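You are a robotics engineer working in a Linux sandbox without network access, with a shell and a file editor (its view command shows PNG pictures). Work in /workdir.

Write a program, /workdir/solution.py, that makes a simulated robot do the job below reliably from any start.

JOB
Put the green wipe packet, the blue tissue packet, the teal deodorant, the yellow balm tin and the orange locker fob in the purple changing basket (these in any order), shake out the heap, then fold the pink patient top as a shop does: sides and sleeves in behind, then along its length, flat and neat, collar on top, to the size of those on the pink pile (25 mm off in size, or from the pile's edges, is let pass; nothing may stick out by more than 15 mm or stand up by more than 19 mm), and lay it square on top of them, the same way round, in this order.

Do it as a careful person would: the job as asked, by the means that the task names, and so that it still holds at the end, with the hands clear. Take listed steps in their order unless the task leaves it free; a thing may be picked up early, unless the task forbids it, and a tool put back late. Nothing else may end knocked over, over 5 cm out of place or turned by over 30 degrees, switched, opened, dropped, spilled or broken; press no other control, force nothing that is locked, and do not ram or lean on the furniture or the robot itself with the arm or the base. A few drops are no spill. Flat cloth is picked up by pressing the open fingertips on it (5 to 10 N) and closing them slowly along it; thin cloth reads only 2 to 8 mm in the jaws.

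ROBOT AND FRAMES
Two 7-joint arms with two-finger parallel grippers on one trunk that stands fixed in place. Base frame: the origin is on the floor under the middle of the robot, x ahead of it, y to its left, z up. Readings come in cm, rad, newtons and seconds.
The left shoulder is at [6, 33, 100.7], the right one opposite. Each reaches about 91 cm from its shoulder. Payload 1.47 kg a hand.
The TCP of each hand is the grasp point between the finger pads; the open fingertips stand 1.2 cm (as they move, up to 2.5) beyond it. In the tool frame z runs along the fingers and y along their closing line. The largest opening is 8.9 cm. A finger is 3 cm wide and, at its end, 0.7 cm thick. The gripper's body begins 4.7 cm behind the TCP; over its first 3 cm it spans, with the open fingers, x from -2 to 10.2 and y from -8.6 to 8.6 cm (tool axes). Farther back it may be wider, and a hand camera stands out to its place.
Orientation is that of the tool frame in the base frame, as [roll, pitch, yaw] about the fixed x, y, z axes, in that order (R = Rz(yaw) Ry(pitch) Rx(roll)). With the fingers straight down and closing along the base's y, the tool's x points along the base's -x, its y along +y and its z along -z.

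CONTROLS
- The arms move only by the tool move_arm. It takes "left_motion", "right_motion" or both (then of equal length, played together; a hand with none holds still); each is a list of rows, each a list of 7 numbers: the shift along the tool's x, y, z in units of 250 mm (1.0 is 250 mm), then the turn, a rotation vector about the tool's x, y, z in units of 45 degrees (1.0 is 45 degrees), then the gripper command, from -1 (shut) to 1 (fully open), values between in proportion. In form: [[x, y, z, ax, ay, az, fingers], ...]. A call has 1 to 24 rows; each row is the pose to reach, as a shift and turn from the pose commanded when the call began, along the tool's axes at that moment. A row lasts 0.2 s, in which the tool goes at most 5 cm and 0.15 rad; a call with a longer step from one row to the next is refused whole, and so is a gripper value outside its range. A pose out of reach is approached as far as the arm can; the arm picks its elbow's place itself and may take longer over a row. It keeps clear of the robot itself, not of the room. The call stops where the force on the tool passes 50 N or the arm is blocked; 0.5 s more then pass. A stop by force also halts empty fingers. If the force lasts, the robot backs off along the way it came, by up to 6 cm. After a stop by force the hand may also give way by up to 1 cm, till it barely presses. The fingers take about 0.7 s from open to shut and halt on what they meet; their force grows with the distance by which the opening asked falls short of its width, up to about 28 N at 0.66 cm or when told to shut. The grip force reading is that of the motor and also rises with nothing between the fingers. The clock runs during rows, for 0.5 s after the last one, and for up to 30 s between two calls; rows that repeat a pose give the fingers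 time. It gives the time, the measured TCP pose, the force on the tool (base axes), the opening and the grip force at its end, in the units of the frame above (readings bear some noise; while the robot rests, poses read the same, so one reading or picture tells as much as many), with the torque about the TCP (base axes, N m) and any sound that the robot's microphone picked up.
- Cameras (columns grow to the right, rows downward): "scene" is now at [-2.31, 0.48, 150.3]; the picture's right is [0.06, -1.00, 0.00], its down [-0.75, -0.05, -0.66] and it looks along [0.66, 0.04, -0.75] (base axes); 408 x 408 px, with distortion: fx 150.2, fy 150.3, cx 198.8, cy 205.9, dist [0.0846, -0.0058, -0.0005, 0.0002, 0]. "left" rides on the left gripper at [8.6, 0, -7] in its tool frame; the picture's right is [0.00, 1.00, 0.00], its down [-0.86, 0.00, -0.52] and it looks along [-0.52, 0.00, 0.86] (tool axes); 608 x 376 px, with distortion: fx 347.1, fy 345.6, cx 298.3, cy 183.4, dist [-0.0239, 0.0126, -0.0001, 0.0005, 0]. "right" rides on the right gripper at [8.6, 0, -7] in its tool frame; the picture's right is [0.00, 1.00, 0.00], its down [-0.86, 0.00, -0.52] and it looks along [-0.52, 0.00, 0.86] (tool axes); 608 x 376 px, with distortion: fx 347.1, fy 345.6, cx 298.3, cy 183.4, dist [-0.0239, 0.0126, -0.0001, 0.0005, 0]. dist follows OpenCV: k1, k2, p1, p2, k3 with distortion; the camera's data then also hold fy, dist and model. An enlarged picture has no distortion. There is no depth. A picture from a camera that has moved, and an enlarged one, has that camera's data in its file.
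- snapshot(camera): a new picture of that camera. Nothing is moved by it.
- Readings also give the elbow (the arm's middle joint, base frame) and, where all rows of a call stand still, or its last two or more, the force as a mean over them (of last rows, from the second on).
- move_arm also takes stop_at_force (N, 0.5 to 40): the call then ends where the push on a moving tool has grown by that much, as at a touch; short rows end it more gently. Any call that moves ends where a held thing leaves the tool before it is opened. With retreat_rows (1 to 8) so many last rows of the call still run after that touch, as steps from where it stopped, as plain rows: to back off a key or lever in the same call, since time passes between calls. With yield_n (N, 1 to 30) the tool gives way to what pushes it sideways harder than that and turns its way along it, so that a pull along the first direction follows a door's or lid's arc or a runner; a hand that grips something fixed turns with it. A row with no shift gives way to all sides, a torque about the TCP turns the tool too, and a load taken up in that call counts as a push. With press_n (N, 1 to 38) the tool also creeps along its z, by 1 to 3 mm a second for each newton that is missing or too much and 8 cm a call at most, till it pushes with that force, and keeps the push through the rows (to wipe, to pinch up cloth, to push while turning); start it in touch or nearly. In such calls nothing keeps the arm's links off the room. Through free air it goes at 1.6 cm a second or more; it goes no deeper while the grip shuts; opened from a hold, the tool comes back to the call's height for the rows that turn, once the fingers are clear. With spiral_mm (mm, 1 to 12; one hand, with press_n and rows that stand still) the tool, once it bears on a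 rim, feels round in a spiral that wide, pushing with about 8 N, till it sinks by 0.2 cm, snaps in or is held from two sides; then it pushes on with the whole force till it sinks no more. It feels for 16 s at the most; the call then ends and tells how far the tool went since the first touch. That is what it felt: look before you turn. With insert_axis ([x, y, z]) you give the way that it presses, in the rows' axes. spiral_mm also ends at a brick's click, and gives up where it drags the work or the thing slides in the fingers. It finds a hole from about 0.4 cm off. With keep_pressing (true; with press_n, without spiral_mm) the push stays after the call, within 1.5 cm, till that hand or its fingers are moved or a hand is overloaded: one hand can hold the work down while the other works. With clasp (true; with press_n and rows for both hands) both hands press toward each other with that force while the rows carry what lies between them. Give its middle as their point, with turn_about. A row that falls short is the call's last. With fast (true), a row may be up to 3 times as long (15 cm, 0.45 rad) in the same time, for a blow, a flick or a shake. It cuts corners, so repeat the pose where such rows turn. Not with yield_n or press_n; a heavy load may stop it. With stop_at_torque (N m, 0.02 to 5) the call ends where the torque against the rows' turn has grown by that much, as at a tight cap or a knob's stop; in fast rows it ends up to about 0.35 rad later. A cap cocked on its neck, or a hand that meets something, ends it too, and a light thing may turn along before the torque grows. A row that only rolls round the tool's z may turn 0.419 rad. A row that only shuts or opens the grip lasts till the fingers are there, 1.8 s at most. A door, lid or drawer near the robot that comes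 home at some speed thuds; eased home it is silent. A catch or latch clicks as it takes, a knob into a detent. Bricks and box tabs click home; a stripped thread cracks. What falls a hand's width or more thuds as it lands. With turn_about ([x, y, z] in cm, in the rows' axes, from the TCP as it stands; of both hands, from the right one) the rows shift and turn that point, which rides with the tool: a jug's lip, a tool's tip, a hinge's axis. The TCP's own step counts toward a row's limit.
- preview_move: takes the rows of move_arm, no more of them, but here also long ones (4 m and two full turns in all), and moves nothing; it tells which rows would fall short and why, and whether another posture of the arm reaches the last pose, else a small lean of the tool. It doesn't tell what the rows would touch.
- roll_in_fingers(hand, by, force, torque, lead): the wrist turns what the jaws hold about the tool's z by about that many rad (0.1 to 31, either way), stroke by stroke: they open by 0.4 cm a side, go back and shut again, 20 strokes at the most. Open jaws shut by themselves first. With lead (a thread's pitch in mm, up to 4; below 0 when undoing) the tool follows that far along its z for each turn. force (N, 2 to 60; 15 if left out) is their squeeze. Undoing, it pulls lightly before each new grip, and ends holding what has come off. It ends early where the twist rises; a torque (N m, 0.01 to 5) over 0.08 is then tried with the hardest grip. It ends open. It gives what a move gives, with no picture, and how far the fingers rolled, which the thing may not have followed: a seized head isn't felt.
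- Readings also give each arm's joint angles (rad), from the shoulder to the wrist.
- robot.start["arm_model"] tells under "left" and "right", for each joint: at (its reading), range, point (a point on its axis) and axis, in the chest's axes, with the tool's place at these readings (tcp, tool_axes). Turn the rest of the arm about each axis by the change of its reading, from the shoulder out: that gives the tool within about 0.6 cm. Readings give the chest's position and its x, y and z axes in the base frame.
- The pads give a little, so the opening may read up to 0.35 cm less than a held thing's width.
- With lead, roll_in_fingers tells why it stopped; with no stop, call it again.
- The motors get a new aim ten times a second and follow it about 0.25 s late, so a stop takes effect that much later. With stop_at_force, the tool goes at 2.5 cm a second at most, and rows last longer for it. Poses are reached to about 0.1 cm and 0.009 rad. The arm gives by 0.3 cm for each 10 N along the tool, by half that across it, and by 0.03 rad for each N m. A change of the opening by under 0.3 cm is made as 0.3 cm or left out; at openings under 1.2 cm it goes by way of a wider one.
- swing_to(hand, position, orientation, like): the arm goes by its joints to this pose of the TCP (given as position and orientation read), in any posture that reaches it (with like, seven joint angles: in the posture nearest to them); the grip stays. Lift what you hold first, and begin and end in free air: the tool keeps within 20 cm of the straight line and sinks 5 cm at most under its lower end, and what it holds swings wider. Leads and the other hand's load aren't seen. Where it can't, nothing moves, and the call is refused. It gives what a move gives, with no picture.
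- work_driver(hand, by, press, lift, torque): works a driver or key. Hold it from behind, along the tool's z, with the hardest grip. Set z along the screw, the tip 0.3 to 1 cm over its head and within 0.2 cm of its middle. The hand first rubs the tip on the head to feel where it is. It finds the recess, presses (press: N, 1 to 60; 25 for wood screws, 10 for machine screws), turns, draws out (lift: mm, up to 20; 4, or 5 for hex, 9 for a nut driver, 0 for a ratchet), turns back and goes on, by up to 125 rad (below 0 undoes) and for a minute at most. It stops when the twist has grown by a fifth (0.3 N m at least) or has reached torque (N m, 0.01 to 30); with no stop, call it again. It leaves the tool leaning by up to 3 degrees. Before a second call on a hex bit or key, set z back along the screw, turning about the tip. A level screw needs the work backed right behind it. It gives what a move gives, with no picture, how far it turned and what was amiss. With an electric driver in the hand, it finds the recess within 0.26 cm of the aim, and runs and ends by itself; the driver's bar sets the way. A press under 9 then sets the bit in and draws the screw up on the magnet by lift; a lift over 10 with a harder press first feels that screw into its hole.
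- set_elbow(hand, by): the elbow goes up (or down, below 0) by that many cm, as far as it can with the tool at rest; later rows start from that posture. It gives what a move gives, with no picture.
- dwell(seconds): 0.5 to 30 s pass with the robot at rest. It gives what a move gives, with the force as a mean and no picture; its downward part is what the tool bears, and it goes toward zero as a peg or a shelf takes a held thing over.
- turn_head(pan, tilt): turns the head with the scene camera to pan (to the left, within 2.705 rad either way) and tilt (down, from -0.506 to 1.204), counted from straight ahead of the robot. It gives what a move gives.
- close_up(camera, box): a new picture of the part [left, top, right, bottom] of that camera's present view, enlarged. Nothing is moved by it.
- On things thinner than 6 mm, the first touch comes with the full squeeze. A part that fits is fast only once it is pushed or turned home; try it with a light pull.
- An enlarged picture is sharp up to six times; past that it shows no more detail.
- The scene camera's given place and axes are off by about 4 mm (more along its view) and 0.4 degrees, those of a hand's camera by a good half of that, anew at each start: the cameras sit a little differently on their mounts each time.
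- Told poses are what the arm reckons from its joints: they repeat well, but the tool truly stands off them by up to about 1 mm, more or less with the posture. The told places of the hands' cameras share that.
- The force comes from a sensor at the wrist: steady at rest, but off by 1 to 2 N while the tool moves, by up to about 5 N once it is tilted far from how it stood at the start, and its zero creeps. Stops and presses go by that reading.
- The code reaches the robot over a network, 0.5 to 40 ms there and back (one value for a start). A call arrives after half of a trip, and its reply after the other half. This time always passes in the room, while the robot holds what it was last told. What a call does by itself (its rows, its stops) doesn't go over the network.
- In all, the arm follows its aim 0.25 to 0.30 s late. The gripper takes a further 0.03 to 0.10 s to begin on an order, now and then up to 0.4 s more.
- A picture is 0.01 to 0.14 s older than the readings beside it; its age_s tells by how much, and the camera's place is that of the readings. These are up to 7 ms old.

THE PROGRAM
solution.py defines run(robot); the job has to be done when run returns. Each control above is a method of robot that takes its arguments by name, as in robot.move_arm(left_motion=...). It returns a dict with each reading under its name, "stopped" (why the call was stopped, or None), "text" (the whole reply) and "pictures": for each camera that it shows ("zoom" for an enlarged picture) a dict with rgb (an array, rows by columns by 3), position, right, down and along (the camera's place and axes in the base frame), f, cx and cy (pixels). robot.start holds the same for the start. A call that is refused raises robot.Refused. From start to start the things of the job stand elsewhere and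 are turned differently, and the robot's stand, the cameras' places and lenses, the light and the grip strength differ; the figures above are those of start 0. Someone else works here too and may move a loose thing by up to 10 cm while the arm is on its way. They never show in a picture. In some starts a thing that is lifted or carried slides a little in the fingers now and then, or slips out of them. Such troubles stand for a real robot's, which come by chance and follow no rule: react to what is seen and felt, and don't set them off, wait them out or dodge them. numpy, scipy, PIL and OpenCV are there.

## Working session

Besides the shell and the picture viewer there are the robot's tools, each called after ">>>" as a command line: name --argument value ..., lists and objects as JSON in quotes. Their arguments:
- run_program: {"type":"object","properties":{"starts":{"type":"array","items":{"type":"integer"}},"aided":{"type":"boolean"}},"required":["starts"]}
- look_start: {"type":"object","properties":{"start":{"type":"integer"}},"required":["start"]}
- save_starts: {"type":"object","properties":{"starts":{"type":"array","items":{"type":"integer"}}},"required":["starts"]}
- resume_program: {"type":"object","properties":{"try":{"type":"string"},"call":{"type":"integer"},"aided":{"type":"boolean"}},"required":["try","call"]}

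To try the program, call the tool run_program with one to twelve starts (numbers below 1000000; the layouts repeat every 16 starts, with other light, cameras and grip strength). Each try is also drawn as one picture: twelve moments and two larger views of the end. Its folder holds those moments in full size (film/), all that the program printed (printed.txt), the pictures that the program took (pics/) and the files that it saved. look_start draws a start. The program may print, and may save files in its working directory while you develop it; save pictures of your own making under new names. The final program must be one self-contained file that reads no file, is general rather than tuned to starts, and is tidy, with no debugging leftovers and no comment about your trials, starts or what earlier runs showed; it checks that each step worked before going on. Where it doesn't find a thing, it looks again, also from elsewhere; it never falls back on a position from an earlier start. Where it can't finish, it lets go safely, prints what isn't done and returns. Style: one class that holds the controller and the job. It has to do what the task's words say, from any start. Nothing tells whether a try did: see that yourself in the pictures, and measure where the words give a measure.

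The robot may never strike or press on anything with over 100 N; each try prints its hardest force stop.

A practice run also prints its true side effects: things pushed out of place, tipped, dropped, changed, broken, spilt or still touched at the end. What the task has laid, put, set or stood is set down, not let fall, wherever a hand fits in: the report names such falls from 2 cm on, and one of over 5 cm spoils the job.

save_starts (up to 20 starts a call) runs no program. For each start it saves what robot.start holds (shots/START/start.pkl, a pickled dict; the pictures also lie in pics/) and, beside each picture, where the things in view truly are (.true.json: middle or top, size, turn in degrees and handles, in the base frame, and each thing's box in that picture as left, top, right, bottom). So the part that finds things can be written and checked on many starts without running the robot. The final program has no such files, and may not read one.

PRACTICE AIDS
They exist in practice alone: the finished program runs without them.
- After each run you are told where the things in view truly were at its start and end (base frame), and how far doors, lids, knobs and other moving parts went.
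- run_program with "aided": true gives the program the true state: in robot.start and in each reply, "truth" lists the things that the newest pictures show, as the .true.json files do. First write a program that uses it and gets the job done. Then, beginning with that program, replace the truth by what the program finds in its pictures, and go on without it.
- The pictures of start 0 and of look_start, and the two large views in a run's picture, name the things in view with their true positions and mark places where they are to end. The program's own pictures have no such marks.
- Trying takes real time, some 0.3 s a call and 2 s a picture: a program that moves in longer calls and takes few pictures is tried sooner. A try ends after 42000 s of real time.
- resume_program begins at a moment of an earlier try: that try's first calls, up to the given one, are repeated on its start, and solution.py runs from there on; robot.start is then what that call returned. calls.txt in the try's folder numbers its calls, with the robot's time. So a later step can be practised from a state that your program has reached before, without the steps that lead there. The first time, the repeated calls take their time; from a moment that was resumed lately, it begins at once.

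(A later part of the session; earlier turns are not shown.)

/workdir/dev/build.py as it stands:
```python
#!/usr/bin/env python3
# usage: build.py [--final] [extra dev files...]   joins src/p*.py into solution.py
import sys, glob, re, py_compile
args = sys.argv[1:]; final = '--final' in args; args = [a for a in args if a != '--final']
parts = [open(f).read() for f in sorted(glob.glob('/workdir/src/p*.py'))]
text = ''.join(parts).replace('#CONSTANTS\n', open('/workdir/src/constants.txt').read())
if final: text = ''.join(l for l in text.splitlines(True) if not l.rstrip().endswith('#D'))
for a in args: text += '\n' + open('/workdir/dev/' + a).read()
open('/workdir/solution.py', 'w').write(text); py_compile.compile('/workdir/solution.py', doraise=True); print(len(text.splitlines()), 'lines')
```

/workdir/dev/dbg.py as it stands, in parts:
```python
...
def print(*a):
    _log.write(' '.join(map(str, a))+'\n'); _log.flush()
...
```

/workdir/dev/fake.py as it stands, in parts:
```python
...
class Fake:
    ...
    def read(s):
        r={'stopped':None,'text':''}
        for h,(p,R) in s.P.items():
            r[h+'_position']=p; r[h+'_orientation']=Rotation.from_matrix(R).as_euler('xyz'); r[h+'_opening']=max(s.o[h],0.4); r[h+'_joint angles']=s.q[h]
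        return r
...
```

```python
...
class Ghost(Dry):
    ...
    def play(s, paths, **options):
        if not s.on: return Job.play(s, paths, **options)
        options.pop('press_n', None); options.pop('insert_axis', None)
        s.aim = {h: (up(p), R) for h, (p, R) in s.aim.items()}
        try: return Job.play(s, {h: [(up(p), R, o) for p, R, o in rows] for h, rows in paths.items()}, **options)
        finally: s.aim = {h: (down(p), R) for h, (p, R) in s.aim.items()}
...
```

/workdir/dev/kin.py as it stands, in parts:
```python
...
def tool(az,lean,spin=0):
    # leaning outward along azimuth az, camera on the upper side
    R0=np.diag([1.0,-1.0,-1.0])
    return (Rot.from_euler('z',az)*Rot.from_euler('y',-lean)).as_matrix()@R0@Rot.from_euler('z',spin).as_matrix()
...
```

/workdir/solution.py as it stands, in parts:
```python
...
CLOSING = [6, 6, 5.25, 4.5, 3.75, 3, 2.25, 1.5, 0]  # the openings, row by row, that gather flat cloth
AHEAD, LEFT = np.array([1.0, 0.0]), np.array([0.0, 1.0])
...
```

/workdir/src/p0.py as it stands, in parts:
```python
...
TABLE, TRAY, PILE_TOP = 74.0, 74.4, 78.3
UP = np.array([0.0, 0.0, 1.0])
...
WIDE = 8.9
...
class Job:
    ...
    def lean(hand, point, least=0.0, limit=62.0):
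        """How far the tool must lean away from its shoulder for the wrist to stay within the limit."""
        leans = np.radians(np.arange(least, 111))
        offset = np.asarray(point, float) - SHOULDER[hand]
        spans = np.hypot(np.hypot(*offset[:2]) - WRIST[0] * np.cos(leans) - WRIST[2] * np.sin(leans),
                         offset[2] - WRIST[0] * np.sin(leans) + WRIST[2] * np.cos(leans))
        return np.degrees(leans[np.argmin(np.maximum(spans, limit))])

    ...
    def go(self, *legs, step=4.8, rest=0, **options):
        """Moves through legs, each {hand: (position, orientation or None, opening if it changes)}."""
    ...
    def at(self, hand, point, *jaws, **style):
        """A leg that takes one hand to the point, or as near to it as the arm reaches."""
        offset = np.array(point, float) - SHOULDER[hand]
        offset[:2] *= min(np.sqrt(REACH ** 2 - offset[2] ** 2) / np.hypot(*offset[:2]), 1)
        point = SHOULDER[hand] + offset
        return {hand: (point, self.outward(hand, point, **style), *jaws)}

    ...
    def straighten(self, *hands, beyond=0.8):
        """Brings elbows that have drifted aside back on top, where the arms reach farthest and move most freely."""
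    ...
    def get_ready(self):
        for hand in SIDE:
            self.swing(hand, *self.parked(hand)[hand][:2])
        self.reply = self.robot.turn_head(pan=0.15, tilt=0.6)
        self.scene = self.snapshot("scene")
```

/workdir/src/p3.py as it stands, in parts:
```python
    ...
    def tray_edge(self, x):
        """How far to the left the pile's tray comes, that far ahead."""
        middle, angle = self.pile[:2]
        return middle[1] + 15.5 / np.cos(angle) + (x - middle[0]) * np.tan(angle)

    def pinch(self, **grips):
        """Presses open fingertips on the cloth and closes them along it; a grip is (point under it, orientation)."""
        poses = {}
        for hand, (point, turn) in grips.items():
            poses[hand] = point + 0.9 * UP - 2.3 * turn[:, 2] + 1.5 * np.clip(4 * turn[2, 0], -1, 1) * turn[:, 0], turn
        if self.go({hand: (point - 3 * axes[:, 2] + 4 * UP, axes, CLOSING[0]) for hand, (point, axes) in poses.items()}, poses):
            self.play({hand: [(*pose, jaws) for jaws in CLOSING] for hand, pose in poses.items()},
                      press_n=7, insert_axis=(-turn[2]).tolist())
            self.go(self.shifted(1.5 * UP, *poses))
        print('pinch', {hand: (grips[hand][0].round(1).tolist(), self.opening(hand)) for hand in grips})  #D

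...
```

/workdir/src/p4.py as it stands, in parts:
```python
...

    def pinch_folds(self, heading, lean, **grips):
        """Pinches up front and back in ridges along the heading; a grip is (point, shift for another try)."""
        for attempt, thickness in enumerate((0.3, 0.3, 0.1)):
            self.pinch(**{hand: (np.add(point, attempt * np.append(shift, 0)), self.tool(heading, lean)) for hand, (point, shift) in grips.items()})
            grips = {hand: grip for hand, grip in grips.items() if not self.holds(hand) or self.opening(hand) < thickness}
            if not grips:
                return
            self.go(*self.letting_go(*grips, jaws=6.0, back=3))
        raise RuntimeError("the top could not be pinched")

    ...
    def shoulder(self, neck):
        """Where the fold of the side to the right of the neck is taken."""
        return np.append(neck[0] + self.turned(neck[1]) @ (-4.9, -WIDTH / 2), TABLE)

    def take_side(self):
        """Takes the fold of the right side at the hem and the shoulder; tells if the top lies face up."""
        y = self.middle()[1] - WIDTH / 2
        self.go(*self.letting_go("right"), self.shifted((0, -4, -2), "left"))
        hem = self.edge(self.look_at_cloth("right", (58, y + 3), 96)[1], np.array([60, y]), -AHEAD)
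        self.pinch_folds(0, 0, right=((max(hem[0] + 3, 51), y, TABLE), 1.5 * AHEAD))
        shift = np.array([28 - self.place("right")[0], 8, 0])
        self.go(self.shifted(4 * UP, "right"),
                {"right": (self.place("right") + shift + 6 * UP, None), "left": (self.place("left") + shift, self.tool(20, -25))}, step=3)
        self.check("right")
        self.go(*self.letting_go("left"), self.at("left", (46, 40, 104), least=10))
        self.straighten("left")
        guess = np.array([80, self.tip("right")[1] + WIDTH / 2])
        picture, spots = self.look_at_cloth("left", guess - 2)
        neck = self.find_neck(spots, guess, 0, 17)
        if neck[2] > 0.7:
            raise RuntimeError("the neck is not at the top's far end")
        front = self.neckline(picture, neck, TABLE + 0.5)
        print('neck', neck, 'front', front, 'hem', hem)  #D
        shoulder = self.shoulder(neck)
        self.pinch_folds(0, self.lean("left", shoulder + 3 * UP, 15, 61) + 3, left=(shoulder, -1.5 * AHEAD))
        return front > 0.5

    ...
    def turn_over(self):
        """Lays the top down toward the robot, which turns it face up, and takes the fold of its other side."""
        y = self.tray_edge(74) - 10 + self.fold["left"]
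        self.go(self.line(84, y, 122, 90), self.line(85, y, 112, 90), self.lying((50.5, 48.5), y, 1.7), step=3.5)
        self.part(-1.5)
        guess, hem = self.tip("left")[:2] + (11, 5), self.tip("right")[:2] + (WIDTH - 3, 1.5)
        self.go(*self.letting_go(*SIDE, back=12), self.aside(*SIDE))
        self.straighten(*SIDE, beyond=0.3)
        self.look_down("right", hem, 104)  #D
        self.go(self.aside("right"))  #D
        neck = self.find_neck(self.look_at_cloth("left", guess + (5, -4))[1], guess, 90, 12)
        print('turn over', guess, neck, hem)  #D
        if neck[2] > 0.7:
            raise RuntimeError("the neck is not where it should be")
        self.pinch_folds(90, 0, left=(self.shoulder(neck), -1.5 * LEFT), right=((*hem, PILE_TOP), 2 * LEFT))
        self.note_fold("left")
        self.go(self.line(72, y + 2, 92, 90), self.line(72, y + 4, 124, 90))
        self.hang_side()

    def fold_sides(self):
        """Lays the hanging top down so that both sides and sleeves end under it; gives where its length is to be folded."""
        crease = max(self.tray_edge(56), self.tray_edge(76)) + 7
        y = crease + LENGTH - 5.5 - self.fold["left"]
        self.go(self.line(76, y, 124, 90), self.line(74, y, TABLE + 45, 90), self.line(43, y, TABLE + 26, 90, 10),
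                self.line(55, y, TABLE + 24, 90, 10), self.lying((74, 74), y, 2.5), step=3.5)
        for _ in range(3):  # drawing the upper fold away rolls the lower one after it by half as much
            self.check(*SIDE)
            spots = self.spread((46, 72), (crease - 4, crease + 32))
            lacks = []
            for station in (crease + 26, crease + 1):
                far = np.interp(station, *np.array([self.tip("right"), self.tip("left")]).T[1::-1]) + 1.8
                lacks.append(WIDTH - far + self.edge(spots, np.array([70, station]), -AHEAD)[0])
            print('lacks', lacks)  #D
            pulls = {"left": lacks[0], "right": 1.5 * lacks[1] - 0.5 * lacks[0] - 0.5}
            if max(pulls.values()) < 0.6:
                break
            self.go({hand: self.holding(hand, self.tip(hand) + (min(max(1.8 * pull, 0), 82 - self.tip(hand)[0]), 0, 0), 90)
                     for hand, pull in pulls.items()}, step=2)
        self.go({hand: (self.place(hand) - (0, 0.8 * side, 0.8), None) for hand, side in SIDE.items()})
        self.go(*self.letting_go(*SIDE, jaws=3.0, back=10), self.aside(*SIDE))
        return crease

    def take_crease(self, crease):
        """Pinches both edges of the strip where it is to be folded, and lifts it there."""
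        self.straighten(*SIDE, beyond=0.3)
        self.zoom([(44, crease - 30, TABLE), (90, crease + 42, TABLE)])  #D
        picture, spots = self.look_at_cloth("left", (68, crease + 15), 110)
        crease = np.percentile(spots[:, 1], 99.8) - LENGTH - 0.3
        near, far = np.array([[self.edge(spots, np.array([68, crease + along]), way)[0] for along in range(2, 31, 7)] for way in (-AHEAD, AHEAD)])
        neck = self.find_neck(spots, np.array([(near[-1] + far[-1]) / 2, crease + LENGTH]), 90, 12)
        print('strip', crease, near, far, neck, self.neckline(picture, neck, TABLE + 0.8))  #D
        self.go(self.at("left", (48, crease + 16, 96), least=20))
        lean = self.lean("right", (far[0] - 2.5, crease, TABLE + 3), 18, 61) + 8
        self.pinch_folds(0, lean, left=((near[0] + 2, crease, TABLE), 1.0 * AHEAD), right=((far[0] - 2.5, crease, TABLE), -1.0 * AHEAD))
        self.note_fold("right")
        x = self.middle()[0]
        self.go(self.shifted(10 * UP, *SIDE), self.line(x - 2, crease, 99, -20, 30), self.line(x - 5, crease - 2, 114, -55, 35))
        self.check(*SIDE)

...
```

```bash
cd /workdir && cat dev/kin.py | head -60; cat > dev/prev.py <<'E'
def rows_for(j, hand, poses, jaws):
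    origin, axes = j.aim[hand]
    return [[*axes.T @ (p - origin) / 25, *Rotation.from_matrix(axes.T @ R).as_rotvec() / (np.pi / 4), 2 * jaws / WIDE - 1] for p, R in poses]
def ppose(point, turn):
    p = point + 0.9 * UP - 2.3 * turn[:, 2] + 1.5 * np.clip(4 * turn[2, 0], -1, 1) * turn[:, 0]
    return [(p - 3 * turn[:, 2] + 4 * UP, turn), (p, turn), (p + 10 * UP, turn)]
def run(robot):
    j = Job(robot); j.get_ready()
    for crease in (8, 3, -3, -9):
        j.go({**j.at('left', (48, crease + 16, 96), 6.0, least=20), **j.at('right', (52, crease - 25, 104), 6.0, least=10)})
        j.straighten('left', 'right', beyond=0.1)
        for near in (51.5, 54.5):
            far = near + 27.5
            base = j.lean('right', (far - 2.5, crease, TABLE + 3), 18, 61)
            for ll, lr in ((base + 8, base + 8), (base, base), (base + 16, base + 16), (base + 16, base), (base + 26, base), (base - 10, base), (base - 10, base + 10), (0, base)):
                L = ppose(np.array([near + 2, crease, TABLE]), j.tool(0, ll)); R = ppose(np.array([far - 2.5, crease, TABLE]), j.tool(0, lr))
                r = robot.preview_move(left_motion=rows_for(j, 'left', L, 6), right_motion=rows_for(j, 'right', R, 6))
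                print(crease, near, round(ll), round(lr), r['text'].replace('\n', ' / ')[:330])
E
python3 dev/build.py dbg.py prev.py
```

```text
import numpy as np, pickle
from scipy.spatial.transform import Rotation as Rot
S=pickle.load(open('/workdir/shots/0/start.pkl','rb'))
class Arm:
    def __init__(s,h):
        m=S['arm_model'][h]; s.at=np.array(m['at']); s.rng=np.array(m['range']); s.P=np.array(m['point'])+[0,0,100.7]; s.A=np.array(m['axis']); s.A/=np.linalg.norm(s.A,axis=1)[:,None]
        s.t=np.array(m['tcp'])+[0,0,100.7]; s.R=np.array(m['tool_axes']).T
    def fk(s,q):
        R=np.eye(3); t=np.zeros(3); P=[];A=[]
        for i in range(7):
            P.append(R@s.P[i]+t); A.append(R@s.A[i])
            Ri=Rot.from_rotvec(s.A[i]*(q[i]-s.at[i])).as_matrix()
            t=t+R@(s.P[i]-Ri@s.P[i]); R=R@Ri
        return R@s.t+t, R@s.R, np.array(P), np.array(A)
    def ik(s,p,R,q,it=150):
        q=np.array(q,float)
        for _ in range(it):
            t,Rt,P,A=s.fk(q); e=np.r_[p-t, 25*Rot.from_matrix(R@Rt.T).as_rotvec()]
            if np.linalg.norm(e)<0.02: break
            J=np.vstack([np.cross(A,t-P).T,25*A.T]); d=J.T@np.linalg.solve(J@J.T+2*np.eye(6),e)
            q=np.clip(q+d*min(1,0.3/np.abs(d).max()),s.rng[:,0],s.rng[:,1])
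        return q,np.linalg.norm(e)
def tool(az,lean,spin=0):
    # leaning outward along azimuth az, camera on the upper side
    R0=np.diag([1.0,-1.0,-1.0])
    return (Rot.from_euler('z',az)*Rot.from_euler('y',-lean)).as_matrix()@R0@Rot.from_euler('z',spin).as_matrix()
if __name__=='__main__':
    a=Arm('right')
    for z in (75,80,100,120,140,160):
        out=[]
        for lean in (0,15,30,45,60,75,90,110,130):
            q=np.array([0,0.2,0,1.2,0,1.0,0]); best=None
            for r in np.arange(40,95,0.5):
                q2,e=a.ik(np.array([6+r,-33,z]),tool(0,np.radians(lean)),q)
                if e<0.1: best=r; q=q2
            out.append(best)
        print(z,out)
933 lines
```

>>> run_program --starts '[206]'

```text
start 206: the program ran to its end; ended at 22 s after 77 calls; force stops 0; side effects: none; picture: runs/019_start206/film.png
truly, at the start (base frame, cm): green wipe packet middle [57.9, 41.5, 75.4], turned -3.0 degrees; cubicle basket top [63.6, 62.0, 74.4], turned -95.0 degrees; blue tissue packet middle [57.5, 34.1, 75.5], turned -3.0 degrees; teal deodorant middle [57.1, 27.1, 77.5], turned -93.0 degrees; yellow balm tin middle [56.8, 20.7, 75.5], turned -93.0 degrees; orange locker fob middle [56.4, 14.3, 75.2], turned -93.0 degrees; pink patient top middle [81.8, 19.8, 78.4], its own corners (two of the hem, then the upper outer ends) [[91.2, 20.6, 74.4], [80.8, 17.9, 74.2], [89.9, 32.3, 75.2], [88.7, 13.8, 74.1]], the middle of its top edge [70.9, 22.9, 74.5], 12% lying open; toiletries tray middle [57.2, 28.1, 74.4], turned -93.0 degrees; folded pink top middle [74.4, -18.3, 77.3], turned -81.0 degrees; folded pink top middle [75.1, -18.7, 75.4], turned -83.0 degrees; linen tray middle [75.3, -18.6, 74.4], turned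 -82.0 degrees
truly, at the end (base frame, cm): green wipe packet middle [57.9, 41.5, 75.4], turned -3.0 degrees; cubicle basket top [63.6, 62.0, 74.4], turned -95.0 degrees; blue tissue packet middle [57.5, 34.1, 75.5], turned -3.0 degrees; teal deodorant middle [57.1, 27.1, 77.5], turned -93.0 degrees; yellow balm tin middle [56.8, 20.7, 75.5], turned -93.0 degrees; orange locker fob middle [56.4, 14.3, 75.2], turned -93.0 degrees; pink patient top middle [81.8, 19.8, 78.4], its own corners (two of the hem, then the upper outer ends) [[91.2, 20.6, 74.4], [80.8, 17.9, 74.2], [89.9, 32.3, 75.2], [88.7, 13.8, 74.1]], the middle of its top edge [70.9, 22.9, 74.5], 12% lying open; toiletries tray middle [57.2, 28.1, 74.4], turned -93.0 degrees; folded pink top middle [74.4, -18.3, 77.3], turned -81.0 degrees; folded pink top middle [75.1, -18.7, 75.4], turned -83.0 degrees; linen tray middle [75.3, -18.6, 74.4], turned -82.0 degrees
```

```bash
cd /workdir && grep -v '^#' runs/019_start206/log.txt | cut -c1-260
```

```text
8 51.5 47 47 left hand would fall short: row 3 (row 3: the arm would meet the other arm; short by 1.4 cm and 0.0 rad; another posture of the arm reaches the last pose) / right hand would fall short: row 3 (row 3: the arm would meet the other arm; short by 1.3 
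8 51.5 39 39 left hand would fall short: row 3 (row 3: the arm would meet the other arm; short by 8.9 cm and 0.0 rad; another posture of the arm reaches the last pose)
8 51.5 55 55 left hand would fall short: row 3 (row 3: the arm would meet the other arm; short by 7.9 cm and 0.0 rad; another posture of the arm reaches the last pose) / right hand would fall short: row 1, 2, 3 (row 1: the arm would meet the other arm; short b
8 51.5 55 39 every row is in reach
8 51.5 65 39 every row is in reach
8 51.5 29 39 left hand would fall short: row 2, 3 (row 2: the arm would meet the other arm; short by 5.8 cm and 0.0 rad; another posture of the arm reaches the last pose) / right hand would fall short: row 1, 2, 3 (row 1: the arm would meet the other arm; shor
8 51.5 29 49 left hand would fall short: row 1 (row 1: the arm would meet the other arm; short by 1.8 cm and 0.017 rad; another posture of the arm reaches the last pose) / right hand would fall short: row 1 (row 1: the arm would meet the other arm; short by 3.
8 51.5 0 39 left hand would fall short: row 1 (row 1: the arm would meet the other arm; short by 3.0 cm and 0.052 rad; another posture of the arm reaches the last pose) / right hand would fall short: row 1 (row 1: the arm would meet the other arm; short by 3.8
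8 54.5 65 65 left hand would fall short: row 1 (row 1: the arm would meet the other arm; short by 1.8 cm and 0.07 rad; another posture of the arm reaches the last pose) / right hand would fall short: row 1 (row 1: the arm would meet the other arm; short by 3.5
8 54.5 57 57 left hand would fall short: row 1, 2 (row 1: the arm would meet the other arm; short by 2.4 cm and 0.07 rad; another posture of the arm reaches the last pose) / right hand would fall short: row 1 (row 1: the arm would meet the other arm; short by 
8 54.5 73 73 left hand would fall short: row 1 (row 1: the arm would meet the other arm; short by 1.8 cm and 0.087 rad; another posture of the arm reaches the last pose) / right hand would fall short: row 1 (row 1: the arm would meet the other arm; short by 3.
8 54.5 73 57 every row is in reach
8 54.5 83 57 every row is in reach
8 54.5 47 57 left hand would fall short: row 1 (row 1: the arm would meet the other arm; short by 2.8 cm and 0.07 rad; another posture of the arm reaches the last pose) / right hand would fall short: row 1 (row 1: the arm would meet the other arm; short by 3.5
8 54.5 47 67 left hand would fall short: row 1, 2 (row 1: the arm would meet the other arm; short by 2.5 cm and 0.07 rad; another posture of the arm reaches the last pose) / right hand would fall short: row 1 (row 1: the arm would meet the other arm; short by 
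8 54.5 0 57 left hand would fall short: row 1 (row 1: the arm would meet the other arm; short by 3.8 cm and 0.07 rad; another posture of the arm reaches the last pose) / right hand would fall short: row 1 (row 1: the arm would meet the other arm; short by 6.9 
3 51.5 37 37 left hand would fall short: row 1, 2 (row 1: the arm would meet the other arm; short by 0.5 cm and 0.017 rad; another posture of the arm reaches the last pose)
3 51.5 29 29 every row is in reach
3 51.5 45 45 every row is in reach
3 51.5 45 29 every row is in reach
3 51.5 55 29 every row is in reach
3 51.5 19 29 every row is in reach
3 51.5 19 39 left hand would fall short: row 3 (row 3: the arm would meet the other arm; short by 8.2 cm and 0.0 rad; another posture of the arm reaches the last pose) / right hand would fall short: row 1, 2, 3 (row 1: the arm would meet the other arm; short b
3 51.5 0 29 left hand would fall short: row 1 (row 1: the arm would meet the other arm; short by 1.9 cm and 0.052 rad; another posture of the arm reaches the last pose)
3 54.5 48 48 left hand would fall short: row 3 (row 3: the arm would meet the other arm; short by 7.9 cm and 0.0 rad; another posture of the arm reaches the last pose) / right hand would fall short: row 1, 2, 3 (row 1: the arm would meet the other arm; short b
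3 54.5 40 40 every row is in reach
3 54.5 56 56 left hand would fall short: row 1, 2 (row 1: the arm would meet the other arm; short by 2.1 cm and 0.07 rad; another posture of the arm reaches the last pose) / right hand would fall short: row 1 (row 1: the arm would meet the other arm; short by 
3 54.5 56 40 every row is in reach
3 54.5 66 40 every row is in reach
3 54.5 30 40 left hand would fall short: row 1, 3 (row 1: the arm would meet the other arm; short by 2.2 cm and 0.035 rad; another posture of the arm reaches the last pose) / right hand would fall short: row 1, 2, 3 (row 1: the arm would meet the other arm; sh
3 54.5 30 50 left hand would fall short: row 1 (row 1: the arm would meet the other arm; short by 3.2 cm and 0.052 rad; another posture of the arm reaches the last pose) / right hand would fall short: row 1 (row 1: the arm would meet the other arm; short by 3.
3 54.5 0 40 left hand would fall short: row 1 (row 1: the arm would meet the other arm; short by 3.2 cm and 0.07 rad; another posture of the arm reaches the last pose) / right hand would fall short: row 1 (row 1: the arm would meet the other arm; short by 5.8 
-3 51.5 29 29 every row is in reach
-3 51.5 21 21 every row is in reach
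-3 51.5 37 37 every row is in reach
-3 51.5 37 21 every row is in reach
-3 51.5 47 21 every row is in reach
-3 51.5 11 21 every row is in reach
-3 51.5 11 31 left hand would fall short: row 1 (row 1: the arm would meet the other arm; short by 1.4 cm and 0.035 rad; another posture of the arm reaches the last pose)
-3 51.5 0 21 left hand would fall short: row 1, 2, 3 (row 1: the arm would meet the other arm; short by 1.7 cm and 0.052 rad; another posture of the arm reaches the last pose)
-3 54.5 38 38 every row is in reach
-3 54.5 30 30 every row is in reach
-3 54.5 46 46 every row is in reach
-3 54.5 46 30 every row is in reach
-3 54.5 56 30 every row is in reach
-3 54.5 20 30 every row is in reach
-3 54.5 20 40 left hand would fall short: row 1, 2, 3 (row 1: the arm would meet the other arm; short by 0.9 cm and 0.017 rad; another posture of the arm reaches the last pose) / right hand would fall short: row 1, 2, 3 (row 1: the arm would meet the other arm
-3 54.5 0 30 left hand would fall short: row 1 (row 1: the arm would meet the other arm; short by 3.3 cm and 0.087 rad; another posture of the arm reaches the last pose)
-9 51.5 26 26 every row is in reach
-9 51.5 18 18 every row is in reach
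-9 51.5 34 34 every row is in reach
-9 51.5 34 18 every row is in reach
-9 51.5 44 18 every row is in reach
-9 51.5 8 18 every row is in reach
-9 51.5 8 28 left hand would fall short: row 1 (row 1: the arm would meet the other arm; short by 1.5 cm and 0.035 rad; another posture of the arm reaches the last pose)
-9 51.5 0 18 left hand would fall short: row 1 (row 1: the arm would meet the other arm; short by 0.5 cm and 0.017 rad; another posture of the arm reaches the last pose)
-9 54.5 31 31 every row is in reach
-9 54.5 23 23 every row is in reach
-9 54.5 39 39 every row is in reach
-9 54.5 39 23 every row is in reach
-9 54.5 49 23 every row is in reach
-9 54.5 13 23 every row is in reach
-9 54.5 13 33 left hand would fall short: row 1 (row 1: the arm would meet the other arm; short by 1.8 cm and 0.052 rad; another posture of the arm reaches the last pose)
-9 54.5 0 23 left hand would fall short: row 1 (row 1: the arm would meet the other arm; short by 2.4 cm and 0.07 rad; another posture of the arm reaches the last pose)
```

```bash
cd /workdir && python3 - <<'E'
s=open('src/p3.py').read()
s=s.replace("""            self.play({hand: [(*pose, jaws) for jaws in CLOSING] for hand, pose in poses.items()},
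                      press_n=7, insert_axis=(-turn[2]).tolist())
""","""            down = -sum(turn[2] for _, turn in poses.values())
            self.play({hand: [(*pose, jaws) for jaws in CLOSING] for hand, pose in poses.items()},
                      press_n=7, insert_axis=(down / np.linalg.norm(down)).tolist())
""")
open('src/p3.py','w').write(s)
s=open('src/p4.py').read()
s=s.replace('''    def pinch_folds(self, heading, lean, **grips):
        """Pinches up front and back in ridges along the heading; a grip is (point, shift for another try)."""
        for attempt, thickness in enumerate((0.3, 0.3, 0.1)):
            self.pinch(**{hand: (np.add(point, attempt * np.append(shift, 0)), self.tool(heading, lean)) for hand, (point, shift) in grips.items()})
''','''    def pinch_folds(self, heading, **grips):
        """Pinches up front and back in ridges along the heading; a grip is (point, lean, shift for another try)."""
        for attempt, thickness in enumerate((0.3, 0.3, 0.1)):
            self.pinch(**{hand: (np.add(point, attempt * np.append(shift, 0)), self.tool(heading, lean))
                          for hand, (point, lean, shift) in grips.items()})
''')
s=s.replace("self.pinch_folds(0, 0, right=((max(hem[0] + 3, 51), y, TABLE), 1.5 * AHEAD))","self.pinch_folds(0, right=((max(hem[0] + 3, 51), y, TABLE), 0, 1.5 * AHEAD))")
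s=s.replace('''self.pinch_folds(0, self.lean("left", shoulder + 3 * UP, 15, 61) + 3, left=(shoulder, -1.5 * AHEAD))''','''self.pinch_folds(0, left=(shoulder, self.lean("left", shoulder + 3 * UP, 15, 61) + 3, -1.5 * AHEAD))''')
s=s.replace("self.pinch_folds(90, 0, left=(self.shoulder(neck), -1.5 * LEFT), right=((*hem, PILE_TOP), 2 * LEFT))","self.pinch_folds(90, left=(self.shoulder(neck), 0, -1.5 * LEFT), right=((*hem, PILE_TOP), 0, 2 * LEFT))")
s=s.replace('''        lean = self.lean("right", (far[0] - 2.5, crease, TABLE + 3), 18, 61) + 8
        self.pinch_folds(0, lean, left=((near[0] + 2, crease, TABLE), 1.0 * AHEAD), right=((far[0] - 2.5, crease, TABLE), -1.0 * AHEAD))
''','''        lean = self.lean("right", (far[0] - 2.5, crease, TABLE + 3), 18, 61.5)  # the left hand ducks under the right arm
        self.pinch_folds(0, left=((near[0] + 2, crease, TABLE), lean + 17, AHEAD), right=((far[0] - 2.5, crease, TABLE), lean, -AHEAD))
''')
s=s.replace("crease = max(self.tray_edge(56), self.tray_edge(76)) + 7","crease = max(self.tray_edge(56), self.tray_edge(76)) + 6.5")
open('src/p4.py','w').write(s)
E
cat dev/fake.py | head -50; cat dev/x3.py | head -5
```

```text
# dry run of the cloth stages against a robot that only keeps poses; checks row limits and reach
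exec(open('/workdir/dev/off.py').read()); exec(open('/workdir/dev/dry.py').read())
from kin import Arm
class Fake:
    class Refused(Exception): pass
    def __init__(s):
        s.P={'left':(np.array([42,58,108.]),Job.tool(35,20)),'right':(np.array([42,-52,108.]),Job.tool(-28,20))}; s.o={'left':8.9,'right':8.9}; s.t=0; s.by={}
        s.arm={h:Arm(h) for h in s.P}; s.q={h:s.arm[h].ik(*s.P[h],[0,-.3,0,2.2,0,.8,0],500)[0] for h in s.P}; s.start=s.read()
    def read(s):
        r={'stopped':None,'text':''}
        for h,(p,R) in s.P.items():
            r[h+'_position']=p; r[h+'_orientation']=Rotation.from_matrix(R).as_euler('xyz'); r[h+'_opening']=max(s.o[h],0.4); r[h+'_joint angles']=s.q[h]
        return r
    def swing_to(s,hand,position,orientation,like):
        s.P[hand]=np.array(position),Rotation.from_euler('xyz',orientation).as_matrix(); s.q[hand]=s.arm[hand].ik(*s.P[hand],like,500)[0]; return s.read()
    def set_elbow(s,hand,by): return s.read()
    def snapshot(s,camera): return None
    def move_arm(s,fast=False,**kw):
        import inspect; who=[f.function for f in inspect.stack(0)[1:7] if f.function not in('play','go','<module>')][:2]
        for h in s.P:
            rows=kw.get(h+'_motion')
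            if rows is None: continue
            assert len(rows)<=24; p0,R0=s.P[h]; worst=0
            for row in rows:
                p=p0+R0@np.array(row[:3])*25; R=R0@Rotation.from_rotvec(np.array(row[3:6])*np.pi/4).as_matrix(); k=3 if fast else 1
                a,b=np.linalg.norm(p-s.P[h][0]),Rotation.from_matrix(s.P[h][1].T@R).magnitude()
                if a>5*k or b>0.15*k: print('REFUSED',who,h,a,b)
                s.P[h]=(p,R); s.o[h]=(row[6]+1)/2*8.9
                s.q[h],e=s.arm[h].ik(p,R,s.q[h],60)
                if e>worst: worst,wp,wq=e,p,s.q[h]
            if worst>0.3: print('  short',who,h,round(worst,1),wp,wq)
            n=len(rows)
        if fast and who[0]!='shake': print('fast',who,n)
        s.t+=n*0.2+0.5; s.by[who[0]]=round(s.by.get(who[0],0)+n*0.2+0.5,1); return s.read()
if __name__=='__main__':
    import builtins; P=builtins.print
    def print(*a):
        if a[0] in('REFUSED','  short','time','fast'): P(*a)
    for pile,face,mirror in (((72,-30,-3),False,1),((74,-18,9),True,1),((74,-29,-10),True,-1),((75,-23,12),False,-1)):
        P(pile,face); r=Fake(); j=Dry(r); j.snapshot=lambda c:None; j.pile=(np.array(pile[:2]),np.radians(pile[2])); j.basket=(np.array([65,j.tray_edge(65)+66]),0); j.face=face; j.script(mirror); P('time',r.t,r.by)
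class Late(Exception): pass
def run(robot):
    robot = Spy(robot); j = Job(robot); play = j.play
    def limited(paths, **kw):
        if robot.t > 520: raise Late()
```

```bash
cd /workdir && grep -n "pinch_folds\|down = " src/p3.py src/p4.py && python3 dev/build.py && cd dev && timeout 500 python3 fake.py 2>&1 | cut -c1-420
```

```text
src/p3.py:32:            down = -sum(turn[2] for _, turn in poses.values())
src/p4.py:9:    def pinch_folds(self, heading, **grips):
src/p4.py:41:        self.pinch_folds(0, right=((max(hem[0] + 3, 51), y, TABLE), 0, 1.5 * AHEAD))
src/p4.py:56:        self.pinch_folds(0, left=(shoulder, self.lean("left", shoulder + 3 * UP, 15, 61) + 3, -1.5 * AHEAD))
src/p4.py:95:        self.pinch_folds(90, left=(self.shoulder(neck), 0, -1.5 * LEFT), right=((*hem, PILE_TOP), 0, 2 * LEFT))
src/p4.py:134:        self.pinch_folds(0, left=((near[0] + 2, crease, TABLE), lean + 17, AHEAD), right=((far[0] - 2.5, crease, TABLE), lean, -AHEAD))
889 lines
(72, -30, -3) False
fast ['lay_out', 'script'] 13
fast ['lay_on_pile', 'fold_laid'] 8
time 228.69999999999996 {'take_diagonal': 1.5, 'pinch': 58.2, 'hang': 9.0, 'shake': 24.8, 'hand_over': 5.4, 'grip': 0.7, 'hold_up': 14.4, 'part': 21.7, 'take_next_corner': 16.2, 'flip': 6.8, 'lay_out': 5.5, 'take_side': 6.1, 'look_at_cloth': 6.8, 'turn_side': 4.5, 'turn_over': 12.2, 'look_down': 3.4, 'fold_sides': 12.5, 'take_crease': 4.6, 'lay_on_pile': 14.4}
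(74, -18, 9) True
fast ['lay_out', 'script'] 13
fast ['lay_on_pile', 'fold_laid'] 8
time 179.5 {'take_diagonal': 1.5, 'pinch': 46.4, 'hang': 8.8, 'shake': 18.6, 'hand_over': 5.4, 'grip': 0.7, 'hold_up': 11.1, 'part': 16.8, 'take_next_corner': 8.2, 'flip': 7.0, 'lay_out': 5.7, 'take_side': 6.1, 'look_at_cloth': 5.3, 'turn_side': 4.5, 'fold_sides': 11.9, 'take_crease': 4.6, 'lay_on_pile': 14.4, 'look_down': 2.5}
(74, -29, -10) True
fast ['lay_out', 'script'] 13
fast ['lay_on_pile', 'fold_laid'] 8
time 178.09999999999994 {'take_diagonal': 1.5, 'pinch': 46.2, 'hang': 9.0, 'shake': 18.6, 'hand_over': 5.4, 'grip': 0.7, 'hold_up': 10.7, 'part': 16.8, 'take_next_corner': 7.6, 'flip': 6.8, 'lay_out': 5.5, 'take_side': 6.1, 'look_at_cloth': 5.5, 'turn_side': 4.5, 'fold_sides': 12.1, 'take_crease': 4.6, 'lay_on_pile': 14.4, 'look_down': 2.1}
(75, -23, 12) False
fast ['lay_out', 'script'] 13
fast ['lay_on_pile', 'fold_laid'] 8
time 228.7 {'take_diagonal': 1.5, 'pinch': 58.2, 'hang': 9.0, 'shake': 24.8, 'hand_over': 5.4, 'grip': 0.7, 'hold_up': 14.4, 'part': 21.7, 'take_next_corner': 16.2, 'flip': 7.0, 'lay_out': 5.7, 'take_side': 6.1, 'look_at_cloth': 6.8, 'turn_side': 4.5, 'turn_over': 12.0, 'look_down': 3.6, 'fold_sides': 12.3, 'take_crease': 4.6, 'lay_on_pile': 14.2}
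```

```bash
cd /workdir && python3 dev/build.py dbg.py x3.py && rm -rf dev/src020 && cp -r src dev/src020
```

```text
933 lines
```

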